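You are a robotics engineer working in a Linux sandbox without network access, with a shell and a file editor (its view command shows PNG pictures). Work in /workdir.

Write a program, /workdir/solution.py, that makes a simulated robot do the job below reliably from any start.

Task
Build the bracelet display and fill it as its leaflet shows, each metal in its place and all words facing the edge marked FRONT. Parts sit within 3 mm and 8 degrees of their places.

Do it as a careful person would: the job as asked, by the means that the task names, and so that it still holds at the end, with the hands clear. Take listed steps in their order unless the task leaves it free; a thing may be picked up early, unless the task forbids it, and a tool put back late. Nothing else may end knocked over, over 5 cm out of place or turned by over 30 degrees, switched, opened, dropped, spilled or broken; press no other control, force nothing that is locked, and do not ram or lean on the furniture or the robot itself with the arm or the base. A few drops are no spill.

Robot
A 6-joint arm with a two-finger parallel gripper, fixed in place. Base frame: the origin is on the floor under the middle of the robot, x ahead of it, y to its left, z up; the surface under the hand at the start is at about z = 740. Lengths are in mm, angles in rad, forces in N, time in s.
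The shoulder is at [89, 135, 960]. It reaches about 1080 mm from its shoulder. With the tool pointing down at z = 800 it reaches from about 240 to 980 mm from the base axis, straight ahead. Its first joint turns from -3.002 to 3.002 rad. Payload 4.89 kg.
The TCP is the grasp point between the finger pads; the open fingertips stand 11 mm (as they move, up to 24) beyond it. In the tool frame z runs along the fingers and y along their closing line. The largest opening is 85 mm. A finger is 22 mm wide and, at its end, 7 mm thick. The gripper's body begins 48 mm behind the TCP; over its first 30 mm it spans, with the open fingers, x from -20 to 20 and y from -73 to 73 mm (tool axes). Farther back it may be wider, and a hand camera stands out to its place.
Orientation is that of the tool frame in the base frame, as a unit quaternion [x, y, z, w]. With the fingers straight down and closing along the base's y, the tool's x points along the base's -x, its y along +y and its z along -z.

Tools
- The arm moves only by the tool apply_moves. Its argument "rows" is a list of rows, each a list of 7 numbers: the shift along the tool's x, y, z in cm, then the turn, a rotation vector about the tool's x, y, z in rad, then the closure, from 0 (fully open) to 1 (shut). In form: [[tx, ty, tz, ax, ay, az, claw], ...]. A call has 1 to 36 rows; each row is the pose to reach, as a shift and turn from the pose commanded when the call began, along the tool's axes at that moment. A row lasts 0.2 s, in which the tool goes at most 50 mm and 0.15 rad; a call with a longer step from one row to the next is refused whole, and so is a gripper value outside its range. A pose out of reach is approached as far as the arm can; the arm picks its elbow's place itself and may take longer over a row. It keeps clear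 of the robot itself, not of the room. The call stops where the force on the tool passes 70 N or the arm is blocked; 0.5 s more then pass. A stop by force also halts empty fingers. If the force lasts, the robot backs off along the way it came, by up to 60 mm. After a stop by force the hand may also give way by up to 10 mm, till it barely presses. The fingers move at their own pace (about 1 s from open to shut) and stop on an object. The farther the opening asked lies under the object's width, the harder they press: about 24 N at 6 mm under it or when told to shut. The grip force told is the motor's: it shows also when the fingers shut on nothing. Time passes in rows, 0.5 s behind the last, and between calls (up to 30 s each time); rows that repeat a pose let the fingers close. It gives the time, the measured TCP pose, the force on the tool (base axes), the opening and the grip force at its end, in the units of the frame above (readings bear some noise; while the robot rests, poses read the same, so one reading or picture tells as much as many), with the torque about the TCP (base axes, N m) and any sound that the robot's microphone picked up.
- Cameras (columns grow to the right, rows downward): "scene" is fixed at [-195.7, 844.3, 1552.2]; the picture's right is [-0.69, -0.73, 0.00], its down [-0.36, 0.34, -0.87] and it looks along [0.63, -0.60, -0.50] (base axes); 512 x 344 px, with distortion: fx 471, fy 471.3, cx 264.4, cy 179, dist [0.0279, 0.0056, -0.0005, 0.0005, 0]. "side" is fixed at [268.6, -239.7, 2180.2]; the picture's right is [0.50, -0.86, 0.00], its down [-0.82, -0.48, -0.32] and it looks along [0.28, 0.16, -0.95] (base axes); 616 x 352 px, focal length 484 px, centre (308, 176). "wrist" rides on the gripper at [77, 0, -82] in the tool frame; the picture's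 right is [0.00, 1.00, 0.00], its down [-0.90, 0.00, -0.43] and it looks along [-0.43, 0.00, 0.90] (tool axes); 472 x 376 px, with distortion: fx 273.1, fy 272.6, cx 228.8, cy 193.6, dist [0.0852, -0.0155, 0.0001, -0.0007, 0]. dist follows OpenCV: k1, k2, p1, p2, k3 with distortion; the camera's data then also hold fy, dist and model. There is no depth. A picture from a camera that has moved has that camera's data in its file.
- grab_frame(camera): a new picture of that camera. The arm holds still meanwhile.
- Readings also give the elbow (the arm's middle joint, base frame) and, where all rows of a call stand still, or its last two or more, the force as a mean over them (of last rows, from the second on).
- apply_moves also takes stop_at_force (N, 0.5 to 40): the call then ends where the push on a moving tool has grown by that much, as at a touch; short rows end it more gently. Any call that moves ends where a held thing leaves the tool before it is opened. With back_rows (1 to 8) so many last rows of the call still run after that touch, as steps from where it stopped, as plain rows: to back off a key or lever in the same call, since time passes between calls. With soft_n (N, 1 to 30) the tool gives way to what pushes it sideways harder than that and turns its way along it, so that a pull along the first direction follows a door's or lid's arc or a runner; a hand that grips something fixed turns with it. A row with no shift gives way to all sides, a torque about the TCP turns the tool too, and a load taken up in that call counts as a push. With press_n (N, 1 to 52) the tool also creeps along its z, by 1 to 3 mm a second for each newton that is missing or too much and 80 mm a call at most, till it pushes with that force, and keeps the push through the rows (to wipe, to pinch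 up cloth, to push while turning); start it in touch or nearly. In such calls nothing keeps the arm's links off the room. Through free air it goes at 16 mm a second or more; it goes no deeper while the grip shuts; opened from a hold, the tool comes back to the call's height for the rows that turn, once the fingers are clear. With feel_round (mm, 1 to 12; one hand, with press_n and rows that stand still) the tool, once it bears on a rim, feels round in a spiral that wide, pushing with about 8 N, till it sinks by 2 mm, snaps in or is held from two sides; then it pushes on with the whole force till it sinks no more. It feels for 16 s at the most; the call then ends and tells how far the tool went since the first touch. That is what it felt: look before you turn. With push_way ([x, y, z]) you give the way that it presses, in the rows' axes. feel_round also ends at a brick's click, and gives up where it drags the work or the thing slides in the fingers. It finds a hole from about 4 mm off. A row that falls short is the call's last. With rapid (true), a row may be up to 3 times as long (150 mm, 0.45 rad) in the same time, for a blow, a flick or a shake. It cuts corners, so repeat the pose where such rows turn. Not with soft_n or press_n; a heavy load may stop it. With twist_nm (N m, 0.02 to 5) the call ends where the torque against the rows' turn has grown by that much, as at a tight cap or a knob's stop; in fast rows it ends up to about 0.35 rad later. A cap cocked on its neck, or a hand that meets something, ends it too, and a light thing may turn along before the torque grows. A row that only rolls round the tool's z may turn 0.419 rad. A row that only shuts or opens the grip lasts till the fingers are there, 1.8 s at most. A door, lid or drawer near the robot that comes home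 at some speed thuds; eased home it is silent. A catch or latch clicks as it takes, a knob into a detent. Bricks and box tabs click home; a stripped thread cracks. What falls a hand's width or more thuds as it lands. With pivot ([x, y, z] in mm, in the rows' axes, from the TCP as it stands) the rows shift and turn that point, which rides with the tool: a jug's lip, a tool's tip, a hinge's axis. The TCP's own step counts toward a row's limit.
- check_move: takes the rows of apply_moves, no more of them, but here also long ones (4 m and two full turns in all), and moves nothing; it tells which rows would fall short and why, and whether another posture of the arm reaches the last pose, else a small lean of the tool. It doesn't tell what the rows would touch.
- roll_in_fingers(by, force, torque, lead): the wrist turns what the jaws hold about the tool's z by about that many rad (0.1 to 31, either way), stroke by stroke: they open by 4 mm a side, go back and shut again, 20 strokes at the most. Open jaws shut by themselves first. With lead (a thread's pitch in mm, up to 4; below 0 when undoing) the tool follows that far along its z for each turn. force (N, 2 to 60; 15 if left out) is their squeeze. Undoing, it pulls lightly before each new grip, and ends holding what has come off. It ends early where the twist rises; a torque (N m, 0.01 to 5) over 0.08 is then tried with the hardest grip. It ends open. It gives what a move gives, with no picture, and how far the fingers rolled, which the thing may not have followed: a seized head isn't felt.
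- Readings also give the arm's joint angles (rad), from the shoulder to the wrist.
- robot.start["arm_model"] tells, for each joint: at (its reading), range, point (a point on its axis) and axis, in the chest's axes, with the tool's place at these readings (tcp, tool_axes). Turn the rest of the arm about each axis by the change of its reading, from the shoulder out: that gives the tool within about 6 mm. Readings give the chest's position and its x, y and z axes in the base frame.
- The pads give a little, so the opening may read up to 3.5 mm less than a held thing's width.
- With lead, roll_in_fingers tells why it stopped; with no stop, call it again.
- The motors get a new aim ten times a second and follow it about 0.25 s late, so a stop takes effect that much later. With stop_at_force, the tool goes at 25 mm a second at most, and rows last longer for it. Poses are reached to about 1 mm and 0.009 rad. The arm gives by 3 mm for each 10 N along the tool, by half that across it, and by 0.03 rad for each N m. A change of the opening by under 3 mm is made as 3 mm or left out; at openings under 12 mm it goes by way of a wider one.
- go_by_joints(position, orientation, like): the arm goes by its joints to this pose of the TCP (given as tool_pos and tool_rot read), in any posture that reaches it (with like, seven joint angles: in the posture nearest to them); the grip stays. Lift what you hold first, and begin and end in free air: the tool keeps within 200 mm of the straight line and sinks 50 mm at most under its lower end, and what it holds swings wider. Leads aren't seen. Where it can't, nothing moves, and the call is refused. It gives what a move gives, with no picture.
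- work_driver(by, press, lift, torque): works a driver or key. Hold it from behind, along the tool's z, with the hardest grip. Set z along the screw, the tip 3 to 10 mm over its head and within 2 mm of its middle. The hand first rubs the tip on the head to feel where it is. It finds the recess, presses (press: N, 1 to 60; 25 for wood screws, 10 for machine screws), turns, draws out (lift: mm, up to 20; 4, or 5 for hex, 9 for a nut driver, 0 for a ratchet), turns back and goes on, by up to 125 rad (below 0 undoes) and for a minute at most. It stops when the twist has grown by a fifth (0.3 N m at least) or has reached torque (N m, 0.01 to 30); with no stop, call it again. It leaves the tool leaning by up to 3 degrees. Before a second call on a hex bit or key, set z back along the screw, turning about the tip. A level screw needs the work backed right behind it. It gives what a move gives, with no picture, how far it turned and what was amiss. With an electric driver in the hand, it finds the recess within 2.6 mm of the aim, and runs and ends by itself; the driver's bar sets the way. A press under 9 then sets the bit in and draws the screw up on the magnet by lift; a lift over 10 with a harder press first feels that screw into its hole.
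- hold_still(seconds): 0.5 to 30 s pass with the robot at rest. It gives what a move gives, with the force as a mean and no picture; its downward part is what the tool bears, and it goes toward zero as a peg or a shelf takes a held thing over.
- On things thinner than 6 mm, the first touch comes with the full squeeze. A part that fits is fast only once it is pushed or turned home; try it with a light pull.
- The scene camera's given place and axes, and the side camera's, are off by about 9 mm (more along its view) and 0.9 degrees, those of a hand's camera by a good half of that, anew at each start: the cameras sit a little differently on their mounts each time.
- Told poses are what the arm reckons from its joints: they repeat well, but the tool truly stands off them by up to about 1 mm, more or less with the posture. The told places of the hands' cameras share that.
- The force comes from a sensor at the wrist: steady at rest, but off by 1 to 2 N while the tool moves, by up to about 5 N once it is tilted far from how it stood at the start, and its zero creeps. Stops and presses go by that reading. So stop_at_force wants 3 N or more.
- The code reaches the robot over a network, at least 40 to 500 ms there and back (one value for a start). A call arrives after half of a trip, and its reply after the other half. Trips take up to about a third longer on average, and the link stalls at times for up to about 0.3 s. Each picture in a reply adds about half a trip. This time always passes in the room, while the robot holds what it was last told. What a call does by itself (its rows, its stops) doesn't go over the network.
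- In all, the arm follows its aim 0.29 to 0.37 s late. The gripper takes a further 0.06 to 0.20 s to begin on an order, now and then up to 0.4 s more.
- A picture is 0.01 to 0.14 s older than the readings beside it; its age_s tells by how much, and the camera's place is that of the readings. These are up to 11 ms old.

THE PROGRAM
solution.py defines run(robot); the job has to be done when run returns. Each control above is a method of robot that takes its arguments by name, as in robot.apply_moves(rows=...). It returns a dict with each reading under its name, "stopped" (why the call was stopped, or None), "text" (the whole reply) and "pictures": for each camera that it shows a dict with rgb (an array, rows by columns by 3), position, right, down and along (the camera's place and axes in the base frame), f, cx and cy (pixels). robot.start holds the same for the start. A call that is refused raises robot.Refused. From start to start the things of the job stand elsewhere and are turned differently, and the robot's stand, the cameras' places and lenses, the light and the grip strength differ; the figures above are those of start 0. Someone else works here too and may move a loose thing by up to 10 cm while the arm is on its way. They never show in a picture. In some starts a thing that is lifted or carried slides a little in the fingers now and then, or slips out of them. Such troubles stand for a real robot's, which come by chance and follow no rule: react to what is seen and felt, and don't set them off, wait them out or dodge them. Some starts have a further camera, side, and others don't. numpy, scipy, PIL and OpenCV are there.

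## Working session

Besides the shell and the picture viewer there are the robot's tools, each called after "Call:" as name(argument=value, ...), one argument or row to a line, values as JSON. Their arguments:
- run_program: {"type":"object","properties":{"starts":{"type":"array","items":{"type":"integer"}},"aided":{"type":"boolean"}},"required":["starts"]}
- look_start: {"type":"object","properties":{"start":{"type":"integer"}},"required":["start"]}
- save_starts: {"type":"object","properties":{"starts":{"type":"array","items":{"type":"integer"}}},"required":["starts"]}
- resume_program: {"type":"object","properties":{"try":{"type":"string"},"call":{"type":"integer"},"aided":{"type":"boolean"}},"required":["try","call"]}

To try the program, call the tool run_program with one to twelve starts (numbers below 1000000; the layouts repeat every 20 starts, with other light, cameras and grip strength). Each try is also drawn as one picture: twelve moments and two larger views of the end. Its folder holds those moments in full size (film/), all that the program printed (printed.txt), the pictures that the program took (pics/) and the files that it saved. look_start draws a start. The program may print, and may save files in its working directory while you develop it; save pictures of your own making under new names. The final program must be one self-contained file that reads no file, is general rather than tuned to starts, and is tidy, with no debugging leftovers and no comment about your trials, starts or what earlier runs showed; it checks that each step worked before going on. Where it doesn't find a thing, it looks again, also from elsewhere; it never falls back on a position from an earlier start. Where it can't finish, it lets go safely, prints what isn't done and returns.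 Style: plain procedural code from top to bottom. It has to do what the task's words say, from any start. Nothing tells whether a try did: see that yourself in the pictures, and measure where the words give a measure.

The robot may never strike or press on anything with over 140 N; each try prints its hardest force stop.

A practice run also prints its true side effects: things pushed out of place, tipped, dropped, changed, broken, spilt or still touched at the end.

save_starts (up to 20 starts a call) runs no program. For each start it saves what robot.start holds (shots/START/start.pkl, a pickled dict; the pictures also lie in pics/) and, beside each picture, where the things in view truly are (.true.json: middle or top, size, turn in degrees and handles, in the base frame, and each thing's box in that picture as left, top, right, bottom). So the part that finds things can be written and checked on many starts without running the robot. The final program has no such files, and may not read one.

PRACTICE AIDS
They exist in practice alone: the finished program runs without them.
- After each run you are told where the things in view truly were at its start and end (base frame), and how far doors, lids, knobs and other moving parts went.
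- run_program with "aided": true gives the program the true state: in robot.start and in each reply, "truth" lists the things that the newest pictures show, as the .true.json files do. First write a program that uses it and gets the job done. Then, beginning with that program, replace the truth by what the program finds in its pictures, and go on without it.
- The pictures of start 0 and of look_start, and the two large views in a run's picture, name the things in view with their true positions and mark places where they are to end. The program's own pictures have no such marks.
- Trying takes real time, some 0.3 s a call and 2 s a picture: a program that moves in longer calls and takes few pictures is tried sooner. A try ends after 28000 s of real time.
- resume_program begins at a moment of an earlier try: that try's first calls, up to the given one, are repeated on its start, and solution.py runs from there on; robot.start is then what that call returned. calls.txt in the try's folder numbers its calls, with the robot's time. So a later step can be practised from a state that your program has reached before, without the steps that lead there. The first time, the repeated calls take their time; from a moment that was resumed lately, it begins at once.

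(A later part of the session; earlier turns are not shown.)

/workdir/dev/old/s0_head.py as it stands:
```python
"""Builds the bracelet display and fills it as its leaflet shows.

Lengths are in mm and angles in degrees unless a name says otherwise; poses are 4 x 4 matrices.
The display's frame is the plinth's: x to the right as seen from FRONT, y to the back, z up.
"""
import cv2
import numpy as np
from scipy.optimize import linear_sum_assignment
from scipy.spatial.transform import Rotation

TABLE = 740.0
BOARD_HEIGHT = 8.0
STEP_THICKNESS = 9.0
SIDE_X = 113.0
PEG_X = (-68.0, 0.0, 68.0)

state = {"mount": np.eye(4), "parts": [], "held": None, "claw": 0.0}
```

```bash
cd /workdir; ls; ls dev; wc -l dev/*.py; cat dev/build.sh; ls tries* runs* 2>/dev/null | head -80
```

```text
dev
pics
runs
shots
solution.py
start0
base.py
build.sh
cal.pkl
dbg.py
ed.py
geo.py
hook.py
id2.py
id3.pkl
id3.py
id4.py
ident.py
mont.py
old
ov.py
rep.py
s0_head.py
s1_pose.py
s2_shape.py
s3_vision.py
s4_fit.py
s5_move.py
s6_find.py
s7_handle.py
t_cal.py
t_cal2.py
t_cal3.py
t_cal4.py
t_cuffs.py
t_env.py
t_find.py
t_fing.py
t_hold.py
t_lay.py
t_leaf.py
t_leaf2.py
t_map.py
t_metal.py
t_mos.py
t_pl.py
t_plinth.py
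t_sh.py
t_show.py
t_stock.py
t_w2.py
t_wall.py
tune.py
x_exp1.py
x_surv.py
x_survey.py
zoom.py
    49 dev/base.py
    33 dev/dbg.py
     4 dev/ed.py
    19 dev/geo.py
    43 dev/hook.py
    14 dev/id2.py
    42 dev/id3.py
    48 dev/id4.py
    54 dev/ident.py
    11 dev/mont.py
    18 dev/ov.py
    17 dev/rep.py
    21 dev/s0_head.py
    60 dev/s1_pose.py
   145 dev/s2_shape.py
   141 dev/s3_vision.py
   204 dev/s4_fit.py
   235 dev/s5_move.py
   270 dev/s6_find.py
   377 dev/s7_handle.py
    21 dev/t_cal.py
    32 dev/t_cal2.py
    13 dev/t_cal3.py
    13 dev/t_cal4.py
    14 dev/t_cuffs.py
    17 dev/t_env.py
    26 dev/t_find.py
    14 dev/t_fing.py
    16 dev/t_hold.py
    13 dev/t_lay.py
     6 dev/t_leaf.py
     9 dev/t_leaf2.py
    11 dev/t_map.py
    26 dev/t_metal.py
    14 dev/t_mos.py
     8 dev/t_pl.py
    16 dev/t_plinth.py
    12 dev/t_sh.py
     4 dev/t_show.py
    26 dev/t_stock.py
     9 dev/t_w2.py
    21 dev/t_wall.py
    27 dev/tune.py
    89 dev/x_exp1.py
     9 dev/x_surv.py
    16 dev/x_survey.py
     8 dev/zoom.py
  2295 total
#!/bin/bash
# usage: build.sh [extra files]; without any, the show(...) lines are stripped
cd /workdir/dev
cat s0_head.py s1_pose.py s2_shape.py s3_vision.py s4_fit.py s5_move.py s6_find.py s7_handle.py "$@" > ../solution.py
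[ $# = 0 ] && sed -i '/^ *show(/d' ../solution.py
python3 -m py_compile ../solution.py && rm -rf ../__pycache__ && wc -l ../solution.py
runs:
002_start1
003_start0
004_start0
005_start0
006_start1
007_start0
007_start10
007_start2
007_start3
007_start4
007_start5
007_start6
007_start7
007_start8
007_start9
008_start11
008_start12
008_start13
008_start14
008_start15
008_start16
008_start17
008_start18
008_start19
009_start3
010_start0
010_start3
011_start0
011_start1
011_start2
011_start3
012_start1
012_start2
012_start3
012_start4
012_start5
012_start6
012_start7
012_start8
012_start9
013_start0
013_start1
013_start2
013_start3
013_start4
013_start5
013_start6
013_start7
013_start8
013_start9
014_start10
014_start11
014_start12
014_start13
014_start14
014_start15
014_start16
014_start17
014_start18
014_start19
015_start2
015_start4
015_start7
015_start9
```

```bash
cd /workdir/dev; cat s0_head.py s1_pose.py s2_shape.py s3_vision.py
```

```text
"""Builds the bracelet display and fills it as its leaflet shows.

The parts are found by fitting their known shapes to the edges in the wrist camera's pictures.
Lengths are in mm and angles in degrees unless a name says otherwise; poses are 4 x 4 matrices.
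The display's frame is the plinth's: x to the right as seen from FRONT, y to the back, z up.
"""
import cv2
import numpy as np
from scipy.optimize import least_squares, linear_sum_assignment
from scipy.spatial.transform import Rotation

TABLE = 740.0
BOARD_HEIGHT = 8.0
PLINTH_HEIGHT = 18.0
STEP_THICKNESS = 9.0
SIDE_X = 113.0
PEG_X = (-68.0, 0.0, 68.0)

# What is known of the robot and of the things on the table.
state = {"mount": np.eye(4), "wall": None, "leaflet": np.zeros((1, 3)), "parts": [], "held": None, "claw": 0.0}


# ---------------------------------------------------------------- poses

def pose(x=0.0, y=0.0, z=0.0, yaw=0.0, pitch=0.0, roll=0.0):
    T = np.eye(4)
    T[:3, :3] = Rotation.from_euler("ZYX", [yaw, pitch, roll], degrees=True).as_matrix()
    T[:3, 3] = x, y, z
    return T


def from_step(step):
    """The pose for a shift (mm) followed by a rotation vector (rad)."""
    T = np.eye(4)
    T[:3, :3] = Rotation.from_rotvec(step[3:]).as_matrix()
    T[:3, 3] = step[:3]
    return T


def to_step(T):
    return np.r_[T[:3, 3], Rotation.from_matrix(T[:3, :3]).as_rotvec()]


def inverse(T):
    return np.linalg.inv(T)


def transform(T, points):
    return np.asarray(points, float) @ T[:3, :3].T + T[:3, 3]


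def shifted(T, x=0.0, y=0.0, z=0.0):
    """T, moved along the base's axes."""
    return pose(x, y, z) @ T


def yaw_of(T):
    return np.degrees(np.arctan2(T[1, 0] - T[0, 1], T[0, 0] + T[1, 1]))


def bearing(point):
    return np.degrees(np.arctan2(point[1], point[0]))


def tilt_of(T):
    return np.degrees(np.arccos(np.clip(T[2, 2], -1, 1)))


def levelled(T):
    return pose(*T[:3, 3], yaw_of(T))


def wrap(angle):
    return (angle + 180) % 360 - 180


def apart(A, B):
    """Distance and angle between two poses."""
    step = to_step(inverse(A) @ B)
    return np.linalg.norm(step[:3]), np.degrees(np.linalg.norm(step[3:]))


# ---------------------------------------------------------------- shapes
# A shape holds points on a part's edges, boxes that fill the part, and points to keep clear of.
# An edge point is a row of: place, direction, the two faces' normals, the two faces' extents.

def edge(start, end, normal_a, normal_b, across_a, across_b, spacing):
    start, end = np.array(start, float), np.array(end, float)
    length = np.linalg.norm(end - start)
    count = max(2, int(length / spacing + 0.47))
    margin = min(1.5 / length, 0.3)
    places = start + np.linspace(margin, 1 - margin, count)[:, None] * (end - start)
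    rest = np.r_[(end - start) / length, normal_a, normal_b, across_a, across_b]
    return np.c_[places, np.tile(rest, (count, 1))]


def box_edges(low, high, spacing):
    corners, axes, rows = np.array([low, high], float), np.eye(3), []
    size = corners[1] - corners[0]
    for along, a, b in ((0, 1, 2), (1, 0, 2), (2, 0, 1)):
        for i in (0, 1):
            for j in (0, 1):
                start = axes[along] * corners[0] + axes[a] * corners[i] + axes[b] * corners[j]
                normal_a, normal_b = axes[a] * (2 * i - 1), axes[b] * (2 * j - 1)
                rows.append(edge(start, start + axes[along] * size, normal_a, normal_b,
                                 -normal_b * size[b], -normal_a * size[a], spacing))
    return np.vstack(rows)


def hole_edges(x, y, z, half_x, half_y, depth, spacing):
    """The rim of a rectangular hole in a top face."""
    centre, rows = np.array([x, y, z], float), []
    for out, along in (([half_x, 0, 0], [0, half_y, 0]), ([0, half_y, 0], [half_x, 0, 0])):
        for side in (np.array(out, float), -np.array(out, float)):
            normal = -side / np.linalg.norm(side)
            rows.append(edge(centre + side - along, centre + side + along, [0, 0, 1], normal,
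                             -20 * normal, [0, 0, -depth], spacing))
    return np.vstack(rows)


def oval_edges(a, b, z, angles, faces):
    """Points on an oval. `faces` holds two normals and two extents as (outward, upward) pairs."""
    c, s, zero = np.cos(np.radians(angles)), np.sin(np.radians(angles)), np.zeros(len(angles))
    out = np.c_[b * c, a * s, zero] / np.hypot(b * c, a * s)[:, None]
    vectors = [out * outward + [0, 0, upward] for outward, upward in faces]
    return np.hstack([np.c_[a * c, b * s, zero + z], np.cross([0, 0, 1], out)] + vectors)


def patch(x_range, y_range, z, spacing):
    """A level grid of points."""
    x, y = np.meshgrid(*(np.linspace(low, high, int((high - low) / spacing) + 2) for low, high in (x_range, y_range)))
    return np.c_[x.ravel(), y.ravel(), np.full(x.size, z)]


def corners_of(boxes):
    return np.vstack([boxes[:, [i, j, k], [0, 1, 2]] for i in (0, 1) for j in (0, 1) for k in (0, 1)])


def make_shape(edges, boxes, tops=(), crease=1.0):
    """`tops` are points on wide faces; `crease` tells how well an edge shows where both its faces are in sight."""
    edges, boxes = np.vstack(edges), np.array(boxes, float).reshape(-1, 2, 3)
    points = np.vstack([edges[::2, :3], corners_of(boxes), *tops])
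    return {"edges": edges, "boxes": boxes, "points": points, "crease": crease}


def plate_edges(outline, half, spacing):
    """The edges of a plate across x whose outline, as (y, z) pairs, runs anticlockwise."""
    corners = np.array([[0, y, z] for y, z in outline], float)
    ways = np.roll(corners, -1, 0) - corners
    normals = np.cross(ways, [1, 0, 0]) / np.linalg.norm(ways, axis=1)[:, None]
    across, rows = np.array([half, 0, 0]), []
    for i, corner in enumerate(corners):
        for side in (across, -across):
            rows.append(edge(corner + side, corner + side + ways[i], side / half, normals[i],
                             -12 * normals[i], -2 * side, spacing))
        rows.append(edge(corner - across, corner + across, normals[i - 1], normals[i],
                         -ways[i - 1], ways[i], spacing / 4))
    return np.vstack(rows)


def plinth_shape():
    body = [-134.8, -94.8, 0], [134.8, 94.8, 17.8]
    slots = [hole_edges(x, 0, 17.8, 5.8, 40.9, 13, 3.0) for x in (-SIDE_X, SIDE_X)]
    return make_shape([box_edges(*body, 6.0), *slots], [body], [patch((-135, 135), (-95, 95), PLINTH_HEIGHT, 8)])


def board_shape():
    return make_shape([box_edges([-135, -140, 0], [135, 140, 7.3], 8.0)], [],
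                      [patch((-135, 135), (-140, 140), BOARD_HEIGHT, 8)])


def side_shape():
    """Its origin is in the middle of the shoulder that rests on the plinth; its forked post is towards +y."""
    def tab(y, z):
        return [(y + 10, z), (y + 10, z + 7.2), (y + 9.5, z + 7.7), (y - 9.5, z + 7.7), (y - 10, z + 7.2), (y - 10, z)]
    outline = [(-87.5, 0), (87.5, 0), (87.5, 115), (76.8, 115), (76.8, 97), (72.2, 97), (72.2, 115), (61.5, 115),
               (61.5, 62.2), *tab(22.5, 62.2), (-8.35, 62.2), (-8.35, 25.9), *tab(-57.5, 25.9), (-87.5, 25.9)]
    blocks = [(-87.5, 87.5, 25.9), (-8.35, 87.5, 62.2), (61.5, 87.5, 97), (61.5, 72.2, 115), (76.8, 87.5, 115),
              (-67.5, -47.5, 33.1), (12.5, 32.5, 69.4)]
    boxes = [([-4.96, front, 0], [4.96, back, height]) for front, back, height in blocks]
    return make_shape([plate_edges(outline, 4.96, 3.5)], [*boxes, ([-5, -40, -13], [5, 40, 0])])


def step_shape():
    plank = [-127.9, -26.95, 0], [127.9, 26.95, STEP_THICKNESS]
    pegs = [([x - 8.1, -3.65, STEP_THICKNESS], [x + 8.1, 3.65, 16]) for x in PEG_X]
    holes = [hole_edges(x, 0, STEP_THICKNESS, 5.95, 10.75, 9, 2.0) for x in (-SIDE_X, SIDE_X)]
    return make_shape([box_edges(*plank, 5.0), *holes, *[box_edges(*peg, 1.5) for peg in pegs]], [plank, *pegs],
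                      [patch((-120, 120), (-19, 19), STEP_THICKNESS, 8)])


def sign_shape():
    """Its words are on the face towards -y."""
    body = [-127.9, -1.92, 0], [127.9, 1.92, 44.2]
    return make_shape([box_edges(*body, 3.0)], [body])


def former_shape():
    angles, bevel = np.arange(0, 360, 4.0), (0.87, 0.49)
    rims = [oval_edges(27.4, 20.1, 0.3, angles, [(1, 0), (0, -1), (0, 22), (-20, 0)]),
            oval_edges(27.4, 20.1, 21.3, angles, [(1, 0), bevel, (0, -22), (-10, 18)]),
            oval_edges(24.75, 17.45, 26, angles, [(0, 1), bevel, (-20, 0), (10, -18)])]
    for place, along, out in oval_edges(27.4, 20.1, 0, angles[::3], [(1, 0)]).reshape(-1, 3, 3):
        rims.append(edge(place, place + [0, 0, 21.3], out + 0.12 * along, out - 0.12 * along, -20 * out, -20 * out, 4.0))
    boxes = [([-x, -y, 0], [x, y, 24]) for x, y in ((25.5, 6), (19, 14), (9, 18.5))]
    return make_shape(rims, boxes, [patch((-16, 16), (-9, 9), 26, 10)], crease=0.08)


def cuff_shape():
    """Its gap is towards +y, its words are towards -y."""
    angles, rims = np.linspace(125, 415, 60), []
    for a, b, outward in ((30.7, 23.2, 1), (28.83, 21.33, -1)):
        rims.append(oval_edges(a, b, 15, angles, [(0, 1), (outward, 0), (-20 * outward, 0), (0, -15)]))
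        rims.append(oval_edges(a, b, 0, angles[::2], [(0, -1), (outward, 0), (-20 * outward, 0), (0, 15)]))
    for angle, way in ((123, 1), (57, -1)):
        place, along, out = oval_edges(29.77, 22.27, 15, np.array([angle]), [(1, 0)]).reshape(3, 3)
        along = way * along
        rims.append(edge(place - out, place + out, [0, 0, 1], -along, 20 * along, [0, 0, -15], 0.7))
        for side in (out, -out):
            rims.append(edge(place + side, place + side - [0, 0, 15], side, -along, 20 * along, -2 * side, 2.5))
    return make_shape(rims, [])


SHAPES = {"plinth": plinth_shape(), "board": board_shape(), "tray": board_shape(), "side": side_shape(),
          "step": step_shape(), "sign": sign_shape(), "former": former_shape(), "cuff": cuff_shape()}


# ---------------------------------------------------------------- pictures

def make_view(picture, tool=None, opening=None):
    """A picture with its camera; `tool` and `opening` are given for the wrist camera."""
    told = np.eye(4)
    axes = np.array([picture["right"], picture["down"], picture["along"]], float).T
    told[:3, :3] = Rotation.from_matrix(axes).as_matrix()
    told[:3, 3] = picture["position"]
    light = 400 * (np.asarray(picture["rgb"], np.float32) / 255) ** 2.2
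    return {"image": cv2.GaussianBlur(light, (0, 0), 0.6), "told": told, "tool": tool, "opening": opening, "held": [],
            "focal": np.array([picture["f"], picture.get("fy", picture["f"])], float),
            "centre": np.array([picture["cx"], picture["cy"]], float) - 0.5,
            "dist": np.array(picture.get("dist", np.zeros(5)), float)}


def camera_of(view):
    return view["told"] if view["tool"] is None else view["told"] @ state["mount"]


def project(view, points):
    """Pixels of points in the base frame, and whether each lies in the picture."""
    local = transform(inverse(camera_of(view)), points)
    depth = np.maximum(local[..., 2], 1.0)
    x, y = local[..., 0] / depth, local[..., 1] / depth
    k1, k2, p1, p2, k3 = view["dist"]
    r2 = np.minimum(x * x + y * y, 2.0)
    radial = 1 + r2 * (k1 + r2 * (k2 + r2 * k3))
    bent = np.stack([x * radial + 2 * p1 * x * y + p2 * (r2 + 2 * x * x),
                     y * radial + p1 * (r2 + 2 * y * y) + 2 * p2 * x * y], -1)
    pixels = bent * view["focal"] + view["centre"]
    height, width = view["image"].shape[:2]
    inside = (local[..., 2] > 20) & (pixels > 3).all(-1) & (pixels < [width - 4, height - 4]).all(-1)
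    return pixels, inside


def sample(image, pixels):
    """The image's values at an array of pixels."""
    flat = pixels.reshape(-1, 2).astype(np.float32)
    padded = np.resize(flat, (len(flat) // 1024 + 1, 1024, 2))
    values = cv2.remap(image, padded, None, cv2.INTER_LINEAR, borderMode=cv2.BORDER_REPLICATE)
    return values.reshape(-1, *image.shape[2:])[:len(flat)].reshape(pixels.shape[:-1] + image.shape[2:])


def fingertip(opening):
    """How far the fingertips stand beyond the TCP at this opening."""
    return np.sqrt(57.15 ** 2 - (opening / 2 - 5.5) ** 2) - 32.6


def gripper_boxes(opening):
    """Boxes that hold the fingers and their linkage, in the tool frame."""
    inner, tip = opening / 2, fingertip(opening)
    finger = np.array([[[-11.5, inner - 0.5, tip - 40], [11.5, inner + 7.5, tip]],
                       [[-8.0, inner, tip - 40], [8.0, inner + 15.0, tip - 6.0]],
                       [[-10.0, inner, tip - 45], [10.0, inner + 22.0, tip - 24.0]],
                       [[-19.0, inner, tip - 62], [19.0, inner + 31.0, tip - 38.0]],
                       [[-20.0, max(inner - 22.0, 5), -80], [20.0, 73.0, -48.0]]])
    other = finger.copy()
    other[:, :, 1] = -finger[:, ::-1, 1]
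    return np.concatenate([finger, other])


def hidden(eye, points, T, boxes, shrink):
    """Which points lie behind, or in, the boxes at pose T as seen from the eye."""
    back = inverse(T)
    eye = transform(back, eye)
    rays = (transform(back, points) - eye)[:, None, :] + 1e-9
    low, high = (boxes[:, 0] + shrink - eye) / rays, (boxes[:, 1] - shrink - eye) / rays
    enter, leave = np.minimum(low, high).max(-1), np.maximum(low, high).min(-1)
    return ((enter < leave) & (enter < 1) & (leave > 0)).any(1)


def blocked(view, points, others):
    """Which points the gripper or the other parts, as (shape, pose) pairs, hide in this view."""
    eye, result = camera_of(view)[:3, 3], np.zeros(len(points), bool)
    if view["tool"] is not None:
        result |= hidden(eye, points, view["tool"], gripper_boxes(view["opening"] + 2.5), -0.8)
    for shape, T in [*others, *view["held"]]:
        if len(shape["boxes"]):
            result |= hidden(eye, points, T, shape["boxes"], 0.3)
    return result


def visible_edges(view, shape, T, others=()):
    """The shape's edge points in sight: their rows, pixels, normals in the picture and weights."""
    rows = shape["edges"]
    points = transform(T, rows[:, :3])
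    pixels, inside = project(view, points)
    to_eye = transform(inverse(T), camera_of(view)[:3, 3]) - rows[:, :3]
    facing = np.c_[(rows[:, 6:9] * to_eye).sum(1) > 0, (rows[:, 9:12] * to_eye).sum(1) > 0]
    keep = np.flatnonzero(inside & facing.any(1))
    keep = keep[~blocked(view, points[keep], [(shape, T), *others])]
    rows, pixels, facing = rows[keep], pixels[keep], facing[keep]
    along = project(view, transform(T, rows[:, :3] + rows[:, 3:6]))[0] - pixels
    scale = np.linalg.norm(along, axis=1) + 1e-9
    normals = np.c_[-along[:, 1], along[:, 0]] / scale[:, None]
    weights = np.clip(scale * np.linalg.norm(to_eye[keep], axis=1) / view["focal"][0] * 1.5, 0, 1)
    weights = np.where(facing.all(1), shape["crease"] * weights, weights)
    for face in (0, 1):
        far = project(view, transform(T, rows[:, :3] + rows[:, 12 + 3 * face:15 + 3 * face]))[0]
        narrow = facing[:, face] & (np.abs(((far - pixels) * normals).sum(1)) < 3)
        weights = np.where(narrow, 0.3 * weights, weights)
    return rows, pixels, normals, weights


def contrast_across(image, pixels, normals, offsets):
    """How strongly the colour changes along each normal, at these offsets from each pixel."""
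    places = pixels[..., None, :] + normals[..., None, :] * offsets[:, None]
    across = normals[..., None, :]
    along = across[..., ::-1] * [1, -1]
    ahead = sample(image, places + 0.8 * across + 0.7 * along) + sample(image, places + 0.8 * across - 0.7 * along)
    behind = sample(image, places - 0.8 * across + 0.7 * along) + sample(image, places - 0.8 * across - 0.7 * along)
    return np.linalg.norm(ahead - behind, axis=-1) / 2, (ahead + behind).mean(-1) / 4


def nearest_edges(view, pixels, normals, reach):
    """For each pixel the way along its normal to the likeliest edge, and that edge's clearness."""
    offsets = np.arange(-reach - 0.5, reach + 0.6, 0.5)
    change, level = contrast_across(view["image"], pixels, normals, offsets)
    left, middle, right = change[:, :-2], change[:, 1:-1], change[:, 2:]
    strength = middle / (level[:, 1:-1] + 4)
    clearness = strength ** 2 / (strength ** 2 + 0.2 ** 2) * ((middle >= left) & (middle > right))
    best = (clearness * strength ** 0.3 * np.exp(-(offsets[1:-1] / reach) ** 2 * 1.5)).argmax(1)
    at = np.arange(len(pixels)), best
    bend = np.minimum(left[at] - 2 * middle[at] + right[at], -1e-6)
    return offsets[1:-1][best] + np.clip(0.25 * (left[at] - right[at]) / bend, -0.5, 0.5), clearness[at]


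def edge_equations(view, shape, T, others, reach, frame):
    """Misses in pixels with their weights, and their slopes by a motion of the frame and of the camera."""
    rows, pixels, normals, weights = visible_edges(view, shape, T, others)
    if not len(rows):
        return np.zeros(0), np.zeros(0), np.zeros(0), np.zeros((0, 6)), np.zeros((0, 6))
    miss, clearness = nearest_edges(view, pixels, normals, reach)
    to_camera, points = inverse(camera_of(view)) @ frame, transform(inverse(frame) @ T, rows[:, :3])
    local = transform(to_camera, points)
    slope = np.c_[normals, -(normals * local[:, :2]).sum(1) / local[:, 2]] * view["focal"][0] / local[:, 2:]
    in_frame = slope @ to_camera[:3, :3]
    trust = clearness / (1 + (miss / max(0.35 * reach, 0.6)) ** 2) ** 2
    return miss, weights, trust, np.c_[in_frame, np.cross(points, in_frame)], -np.c_[slope, np.cross(local, slope)]
```

```bash
cd /workdir/dev; cat s4_fit.py s5_move.py
```

```text
# ---------------------------------------------------------------- fitting shapes to pictures

def leeway(x, y, z, about_x, about_y, about_z):
    """How far a part is expected to be off a guess, along and about the axes."""
    return np.r_[x, y, z, np.radians([about_x, about_y, about_z])]


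LYING = leeway(15, 15, 0.3, 0.05, 0.05, 15)
LEVEL = leeway(15, 15, 8, 0.05, 0.05, 15)
LOOSE = leeway(15, 15, 8, 10, 10, 15)
SEATED = leeway(2, 2, 0.3, 0.1, 0.1, 3)


def fit_motion(bodies, views, guess, spread, others=()):
    """The motion that lays (shape, pose) pairs on the edges in the views; `spread` holds in the frame `guess`."""
    frame, stiffness = guess, np.diag(3.0 / spread ** 2)
    for reach in (9, 6, 4, 3, 2, 2):
        moved = [(shape, frame @ inverse(guess) @ T) for shape, T in bodies]
        matrix, vector = stiffness.copy(), stiffness @ to_step(inverse(frame) @ guess)
        for i, (shape, T) in enumerate(moved):
            for view in views:
                miss, weights, trust, slopes, _ = edge_equations(
                    view, shape, T, [*moved[:i], *moved[i + 1:], *others], reach, frame)
                matrix += slopes.T @ (slopes * (weights * trust)[:, None])
                vector += slopes.T @ (weights * trust * miss)
        frame = frame @ from_step(np.linalg.solve(matrix, vector))
    return frame @ inverse(guess)


def agreement(kind, views, T, others=()):
    """The share of the part's outline, at pose T, that the views confirm."""
    found, total = 0.0, 0.0
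    for view in views:
        _, weights, trust, _, _ = edge_equations(view, SHAPES[kind], T, others, 2.5, T)
        found, total = found + weights @ trust, total + weights.sum()
    return found / max(total, 0.3 * len(SHAPES[kind]["edges"]))


def fit(kind, views, tiers, others=(), frame=None):
    """A part's pose and its agreement with the views.

    Each tier holds guesses and their leeway; a later tier has to agree clearly better to be believed.
    """
    best = None, -1.0
    for guesses, spread in tiers:
        poses = [fit_motion([(SHAPES[kind], T)], views, pose(*T[:3, 3]) if frame is None else frame, spread, others) @ T
                 for T in guesses]
        found = max(((T, agreement(kind, views, T, others)) for T in poses), key=lambda pair: pair[1], default=best)
        if found[1] > best[1] + 0.05:
            best = found
    return best


def calibrate(views, guess):
    """Finds how the wrist camera really sits on the hand; returns the plinth's pose and its agreement.

    The plinth is fitted to each view alone, then to all these fits at once, and last to all the edges.
    """
    spread = np.r_[leeway(30, 30, 0.03, 0.02, 0.02, 10), leeway(5, 5, 7, 0.7, 0.7, 0.7)]
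    corners, state["mount"] = patch((-135, 135), (-95, 95), PLINTH_HEIGHT, 100), np.eye(4)
    guesses, targets = [shifted(guess, *shift) for shift in patch((-21, 21), (-21, 21), 0, 8)], []
    for view in views:
        T, _ = fit("plinth", [view], [(guesses, leeway(15, 15, 8, 1, 1, 3))])
        targets.append(project(view, transform(T, corners)))

    def misses(step):
        state["mount"], points = from_step(step[6:]), transform(guess @ from_step(step[:6]), corners)
        in_views = [(project(view, points)[0] - pixels)[inside] for view, (pixels, inside) in zip(views, targets)]
        return np.r_[np.vstack(in_views).ravel(), step / spread]

    step = least_squares(misses, np.zeros(12), x_scale=spread, loss="soft_l1").x
    T, state["mount"], prior = guess @ from_step(step[:6]), from_step(step[6:]), np.diag(0.3 / spread ** 2)
    for reach in (4, 3, 3, 2, 2, 2):
        matrix, vector = prior.copy(), prior @ np.r_[to_step(inverse(T) @ guess), -to_step(state["mount"])]
        for view in views:
            miss, weights, trust, by_part, by_camera = edge_equations(view, SHAPES["plinth"], T, (), reach, T)
            slopes = np.c_[by_part, by_camera]
            matrix += slopes.T @ (slopes * (weights * trust)[:, None])
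            vector += slopes.T @ (weights * trust * miss)
        step = np.linalg.solve(matrix, vector)
        T, state["mount"] = T @ from_step(step[:6]), state["mount"] @ from_step(step[6:])
    return T, agreement("plinth", views, T)


def colours_at(views, T, points, others=()):
    """The colours that the views show at these points of a part."""
    places, colours = transform(T, points), [np.zeros((0, 3))]
    for view in views:
        pixels, inside = project(view, places)
        colours.append(sample(view["image"], pixels)[inside & ~blocked(view, places, others)])
    return np.vstack(colours)


# ---------------------------------------------------------------- searching the table

TURNS = {"plinth": range(0, 180, 2), "board": range(0, 180, 2), "tray": range(0, 180, 2), "side": range(0, 360, 3),
         "step": range(0, 180, 2), "sign": range(0, 180, 2), "former": range(0, 180, 15), "cuff": range(0, 360, 15)}


def aim_of(view):
    """The point of the table in the middle of a view."""
    camera = camera_of(view)
    return camera[:3, 3] + camera[:3, 2] * (TABLE - camera[2, 3]) / camera[2, 2]


def gripper_mask(view):
    mask = np.zeros(view["image"].shape[:2], np.uint8)
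    if view["tool"] is not None:
        for box in gripper_boxes(view["opening"]):
            pixels = project(view, transform(view["tool"], corners_of(box[None])))[0]
            cv2.fillConvexPoly(mask, cv2.convexHull(np.int32(np.clip(pixels, -9999, 9999))), 1)
    return mask.astype(np.float32)


def edge_maps(view, x, y, z):
    """The picture as seen from above on a grid at height z, as one map of edges for each 15 degrees."""
    pixels, inside = project(view, np.stack([x, y, np.full(x.shape, z)], -1))
    seen = cv2.erode(np.uint8(inside & (sample(gripper_mask(view), pixels) < 0.5)), np.ones((3, 3))) > 0
    image = np.log(cv2.GaussianBlur(sample(view["image"], pixels), (0, 0), 0.5) + 6)
    dx, dy = (cv2.Sobel(image, -1, *order) / 4 for order in ((1, 0), (0, 1)))
    xx, xy, yy = ((a * b).sum(-1) for a, b in ((dx, dx), (dx, dy), (dy, dy)))
    change = np.sqrt(xx + yy)
    ridge = np.maximum(change - cv2.GaussianBlur(change, (0, 0), 1.5), 0)
    clearness, maps = ridge ** 2 / (ridge ** 2 + 0.05 ** 2), []
    for angle in np.radians(np.arange(0, 360, 30)):
        aligned = np.maximum((xx - yy) * np.cos(angle) + 2 * xy * np.sin(angle), 0) / (xx + yy + 1e-9)
        response = cv2.GaussianBlur(np.float32(clearness * aligned ** 3), (0, 0), 0.9)
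        maps.append(np.where(seen, np.minimum(1.6 * response, 1), 0.15))
    return np.float32(maps)


def search(view, kind, radius, rests, count, cell=2.0):
    """The likeliest poses, with their scores, for a part near the middle of a view.

    Each of `rests` is a height over the table and a way of lying, which is tried at every place and turn.
    """
    shape, centre = SHAPES[kind], aim_of(view)
    open_view = {**view, "told": camera_of(view), "tool": None, "held": []}
    pad = int(np.linalg.norm(shape["edges"][:, :3], axis=1).max() / cell) + 2
    ticks = np.arange(-int(radius / cell) - pad, int(radius / cell) + pad + 1) * cell
    x, y = np.meshgrid(centre[0] + ticks, centre[1] + ticks)
    size, maps, found = len(ticks) - 2 * pad, {}, []
    for rest in rests:
        best, best_yaw = np.zeros((size, size), np.float32), np.zeros((size, size))
        for yaw in TURNS[kind]:
            T = pose(*centre, yaw) @ rest
            rows, _, _, weights = visible_edges(open_view, shape, T)
            places, ways = transform(T, rows[:, :3]) - centre, rows[:, 3:6] @ T[:3, :3].T
            keep = np.flatnonzero((weights > 0.25) & (np.abs(ways[:, 2]) < 0.5))
            keep, score = keep[::len(keep) // 70 + 1], np.zeros((size, size), np.float32)
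            for place, way in zip(places[keep], ways[keep]):
                height, (i, j) = 3 * round(place[2] / 3), np.rint(place[:2] / cell).astype(int) + pad
                if height not in maps:
                    maps[height] = edge_maps(view, x, y, TABLE + height)
                score += maps[height][round(bearing(way) / 15 + 6) % 12, j:j + size, i:i + size]
            score /= max(len(keep), 20)
            best_yaw[score > best] = yaw
            best = np.maximum(best, score)
        peaks = np.argwhere(best >= cv2.dilate(best, np.ones((int(24 / cell) | 1,) * 2)))
        found += [(best[j, i], pose(x[j + pad, i + pad], y[j + pad, i + pad], TABLE, best_yaw[j, i]) @ rest)
                  for j, i in peaks[np.argsort(-best[tuple(peaks.T)])[:count]]]
    return sorted(found, key=lambda pair: -pair[0])


def tint_of(colours):
    """The logarithms of red over green and of blue over green."""
    logs = np.log(colours + 2)
    return logs[..., [0, 2]] - logs[..., [1]]


def brightness(colours):
    return np.log(colours.mean(-1) + 4)


def bareness(colours):
    """How much colours are like that of the bare table, from 0 to 1."""
    return np.exp(-np.sum((tint_of(colours) - state["table_tint"]) ** 2, -1) / 0.2 ** 2)


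def measure_at(views, points, measure):
    """A measure of the colour at each point, as a mean over the views; not a number where none shows it."""
    total, count = 0.0, 0
    for view in views:
        pixels, inside = project(view, points)
        inside &= sample(gripper_mask(view), pixels) < 0.5
        total, count = total + inside * measure(sample(view["image"], pixels)), count + inside
    return np.where(count > 0, total / np.maximum(count, 1), np.nan)


def border(views, guess, measure, length, along, across):
    """The straight border on the table, near the x axis of `guess`, over which a measure rises most towards +y.

    Returns the rise and the pose of the border's middle.
    """
    x, y = np.meshgrid(np.arange(-along - length / 2, along + length / 2, 5.0), np.arange(-across, across, 3.0))
    found = []
    for turn in np.arange(-25, 25, 0.5):
        T = guess @ pose(yaw=turn)
        values = measure_at(views, transform(T, np.stack([x, y, 0 * x], -1)), measure)
        rise = cv2.blur(np.nan_to_num(values[4:] - values[:-4]), (int(length / 5), 3), borderType=cv2.BORDER_CONSTANT)
        row, column = np.unravel_index(rise.argmax(), rise.shape)
        found.append((rise.max(), T @ pose(x[0, column], y[row + 2, 0])))
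    return max(found, key=lambda pair: pair[0])


# ---------------------------------------------------------------- the arm's reach
# The hand frame is the tool frame turned upright: z up, y along the closing line, the camera at -x.

UPRIGHT = np.diag([-1.0, 1.0, -1.0, 1.0])
CAMERA_IN_HAND = np.array([-77.0, 0.0, 80.0])
SHOULDER = np.array([60.0, 0.0, 960.0])
ROLL_LIMIT = 168.0


def arm_of(hand):
    """The wrist's centre, the level axes of the arm's plane, and the way from the forearm to the wrist."""
    wrist = transform(hand, [0, 0, 242])
    x, y, _ = wrist - SHOULDER
    angle = np.arctan2(y, x) - np.arcsin(min(133 / np.hypot(x, y), 1))
    out, left = np.array([np.cos(angle), np.sin(angle), 0]), np.array([-np.sin(angle), np.cos(angle), 0])
    link = np.cross(left, hand[:3, 2])
    return wrist, out, left, link / np.linalg.norm(link)


def roll_of(hand):
    """How far the last joint is from the middle of its range."""
    link = arm_of(hand)[3]
    return -np.degrees(np.arctan2(link @ hand[:3, 1], link @ hand[:3, 0]))


def stretch(hand):
    """How far the pose lies beyond the arm's reach; below zero it is within."""
    wrist, out, _, link = arm_of(hand)
    way = wrist - 100 * link - SHOULDER
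    return np.hypot(way @ out, way[2]) - 812


def hand_boxes(opening):
    """Boxes that hold the gripper and its camera, in the hand frame."""
    fingers = np.sort(gripper_boxes(opening) * [-1, 1, -1], axis=1)
    return np.concatenate([fingers, [[[-42, -45, 78], [42, 45, 200]], [[-102, -28, 62], [0, 28, 200]]]])


def wall_room(hand, opening):
    """The distance from the hand, the wrist and the forearm to the wall."""
    if state["wall"] is None:
        return np.inf
    wrist, _, left, link = arm_of(hand)
    back = inverse(state["wall"])
    joints = transform(back, [wrist, wrist - 100 * link, wrist - 100 * link - 127 * left])
    return min(joints[:, 1].min() - 68, transform(back @ hand, corners_of(hand_boxes(opening)))[:, 1].min())


def within_reach(hand):
    """The pose itself, or the nearest one that the arm can take and that keeps off the wall."""
    roll = roll_of(hand)
    hand = hand @ pose(yaw=np.clip(roll, -ROLL_LIMIT, ROLL_LIMIT) - roll)
    while wall_room(hand, state["opening"]) < 20:
        hand = shifted(hand, *(4 * state["wall"][:3, 1]))
    while stretch(hand) > 0:
        hand = shifted(hand, *(-4 * arm_of(hand)[1]))
    return hand


def between(start, end, share):
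    """A pose on the straight way, turned so that the last joint stays in its range."""
    leans = [to_step(inverse(levelled(T)) @ T) for T in (start, end)]
    lean = from_step(leans[0] + share * (leans[1] - leans[0]))
    place = start[:3, 3] + share * (end[:3, 3] - start[:3, 3])
    about = roll_of(end) - roll_of(start) + wrap(bearing(arm_of(end)[1]) - bearing(arm_of(start)[1]))
    turn = about + wrap(yaw_of(end) - yaw_of(start) - about)
    return pose(*place, yaw_of(start) + share * turn) @ lean


# ---------------------------------------------------------------- keeping clear

def all_but(*parts):
    return [other for other in state["parts"] if not any(other is part for part in parts)]


def obstacles(*left_out):
    """Points on everything known that stands on the table."""
    clouds = [transform(part["pose"], SHAPES[part["kind"]]["points"]) for part in all_but(state["held"], *left_out)]
    return np.vstack([state["leaflet"], *clouds])


def room_round(T, boxes, points, upward=1.0):
    """How far the boxes at pose T, and the space over them, are from the points and the table.

    Distances up and down count `upward` times.
    """
    local = transform(inverse(T), points)
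    corners = corners_of(boxes)
    near = ((local > corners.min(0) - 50) & (local < corners.max(0) + [50, 50, np.inf])).all(1)
    local = local[near][:, None, :]
    outside = np.maximum((boxes[:, 0] - local) * [1, 1, upward], (local - boxes[:, 1]) * [1, 1, 0]).clip(0)
    over_table = upward * (transform(T, corners)[:, 2].min() - TABLE)
    return min(np.linalg.norm(outside, axis=-1).min(initial=50.0), over_table)


def clearance(hand, points):
    """How much room the hand and what it holds have at a pose."""
    room = room_round(hand, hand_boxes(state["opening"]), points)
    if state["held"]:
        frame = levelled(hand)
        held = transform(inverse(frame) @ hand @ state["in_hand"], SHAPES[state["held"]["kind"]]["points"])
        room = min(room, room_round(frame, np.array([[held.min(0), held.max(0)]]), points))
    return room


def lift_needed(hand, room, points):
    """How far a pose has to be raised to have this much room."""
    low, high = 0.0, 0.0 if clearance(hand, points) >= room else max(TABLE + 390 - hand[2, 3], 0)
    while high - low > 3:
        middle = (low + high) / 2
        low, high = (low, middle) if clearance(shifted(hand, z=middle), points) >= room else (middle, high)
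    return high


def raised(hand, room):
    hand = within_reach(hand)
    return within_reach(shifted(hand, z=lift_needed(hand, room, obstacles())))


# ---------------------------------------------------------------- moving

def note(reply):
    """Keeps the readings of a reply."""
    tool = np.eye(4)
    tool[:3, :3] = Rotation.from_quat(reply["tool_rot"]).as_matrix()
    tool[:3, 3] = reply["tool_pos"]
    state.update(hand=tool @ UPRIGHT, opening=reply["grip_width"], stopped=reply["stopped"])


def send(robot, poses, **options):
    """Drives the hand through these poses, one row each; tells whether nothing stopped it."""
    back = inverse(state["hand"] @ UPRIGHT)
    steps = [to_step(back @ T @ UPRIGHT) for T in poses]
    rows = [[*map(float, step[:3] / 10), *map(float, step[3:]), state["claw"]] for step in steps]
    note(robot.apply_moves(rows=rows, **options))
    part = state["held"]
    if part:
        part["pose"] = state["hand"] @ state["in_hand"]
        if state["opening"] < 0.6 * state["width"] or "left the tool" in str(state["stopped"]):
            print(f"The {part['kind']} slipped out of the fingers.")
            part["fallen"], state["held"] = True, None
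            return False
    return not state["stopped"]


def rows_between(start, end, pace):
    """How many rows the way between two poses takes at full pace."""
    return max(apart(start, end)[0] / pace, 8 * apart(start, between(start, end, 1 / 8))[1] / 7.0, 0.01)


def follow(robot, path, pace):
    """Moves the hand along a path, starting and ending gently; tells whether nothing stopped it."""
    path = [state["hand"], *path]
    marks = np.cumsum([0, *(rows_between(start, end, pace) for start, end in zip(path, path[1:]))])
    count = int(np.ceil(1.6 * marks[-1]))
    shares = 0.5 - 0.5 * np.cos(np.pi * np.arange(1, count + 1) / count)
    places = np.interp(shares * marks[-1], marks, np.arange(len(path))).clip(0, len(path) - 1.000001)
    poses = [between(path[int(place)], path[int(place) + 1], place % 1) for place in places]
    return all(send(robot, poses[first:first + 36]) for first in range(0, count, 36))


def move(robot, goal, pace=30.0):
    return follow(robot, [goal], pace)


def settle(robot, goal):
    """Brings the hand to a pose as closely as the arm allows."""
    for _ in range(3):
        if not move(robot, goal, 15.0):
            return False
        miss = to_step(inverse(goal) @ state["hand"])
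        if np.hypot(miss[0], miss[1]) < 0.3 and np.abs(miss[3:]).max() < 0.003:
            break
    return True


def creep(robot, goal, stride, force):
    """Moves in short rows until the goal or a touch; tells whether it got there untouched."""
    start = state["hand"]
    count = int(np.clip(np.ceil(apart(start, goal)[0] / stride), 1, 36))
    return send(robot, [between(start, goal, (i + 1) / count) for i in range(count)], stop_at_force=force)


def travel(robot, goal):
    """Takes the hand to a pose, over whatever stands in the way but no higher than that asks for."""
    start, points = state["hand"], obstacles()
    shares = np.linspace(0, 1, int(rows_between(start, goal, 20.0)) + 2)
    room = 20.0 if len(shares) > 8 else min(20.0, clearance(start, points) - 1, clearance(goal, points) - 1)
    path = [within_reach(between(start, goal, share)) for share in shares]
    needs = np.array([T[2, 3] + lift_needed(T, room, points) for T in path])
    steps = np.abs(np.arange(len(path))[:, None] - np.arange(len(path)))
    heights = (needs - 20.0 * (steps - 1).clip(0)).max(1) if len(path) > 8 else np.full(len(path), needs.max())
    heights = np.minimum(np.maximum.accumulate(heights), np.maximum.accumulate(heights[::-1])[::-1])
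    path = [within_reach(shifted(T, z=height - T[2, 3])) for T, height in zip(path, heights)]
    if max(apart(T, between(start, goal, share))[0] for T, share in zip(path, shares)) < 1:
        return move(robot, goal)
    return move(robot, path[0]) and follow(robot, path[1:], 35.0) and move(robot, goal)


def grip(robot, opening):
    state["claw"] = float(np.clip(1 - opening / 85.3, 0, 1))
    send(robot, [state["hand"]])


# ---------------------------------------------------------------- looking

def look(robot):
    """A new view from the wrist camera."""
    view = make_view(robot.grab_frame(camera="wrist")["pictures"]["wrist"], np.eye(4), state["opening"])
    view["tool"] = view["told"] @ state["tool_in_camera"]
    state["hand"] = view["tool"] @ UPRIGHT
    if state["held"]:
        view["held"] = [(SHAPES[state["held"]["kind"]], state["hand"] @ state["in_hand"])]
    return view


def view_from(robot, hand):
    travel(robot, hand)
    return look(robot)


def viewpoint(target, yaw, distance, lean):
    """The hand pose from which the camera has a point in clear view at this distance."""
    hand = pose(yaw=yaw, pitch=-lean)
    sight = hand[:3, :3] @ pose(pitch=-14)[:3, :3] @ [0, 0, -distance]
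    return raised(shifted(hand, *(target - sight - transform(hand, CAMERA_IN_HAND))), 40)


def views_round(robot, centre, spots):
    """Views of spots round a point, each as (away from the robot, to its left, turn, distance, lean)."""
    frame = pose(*centre[:2], max(centre[2], TABLE + PLINTH_HEIGHT), bearing(centre))
    return [view_from(robot, viewpoint(transform(frame, [x, y, 0]), yaw_of(frame) + turn, distance, lean))
            for x, y, turn, distance, lean in spots]
```

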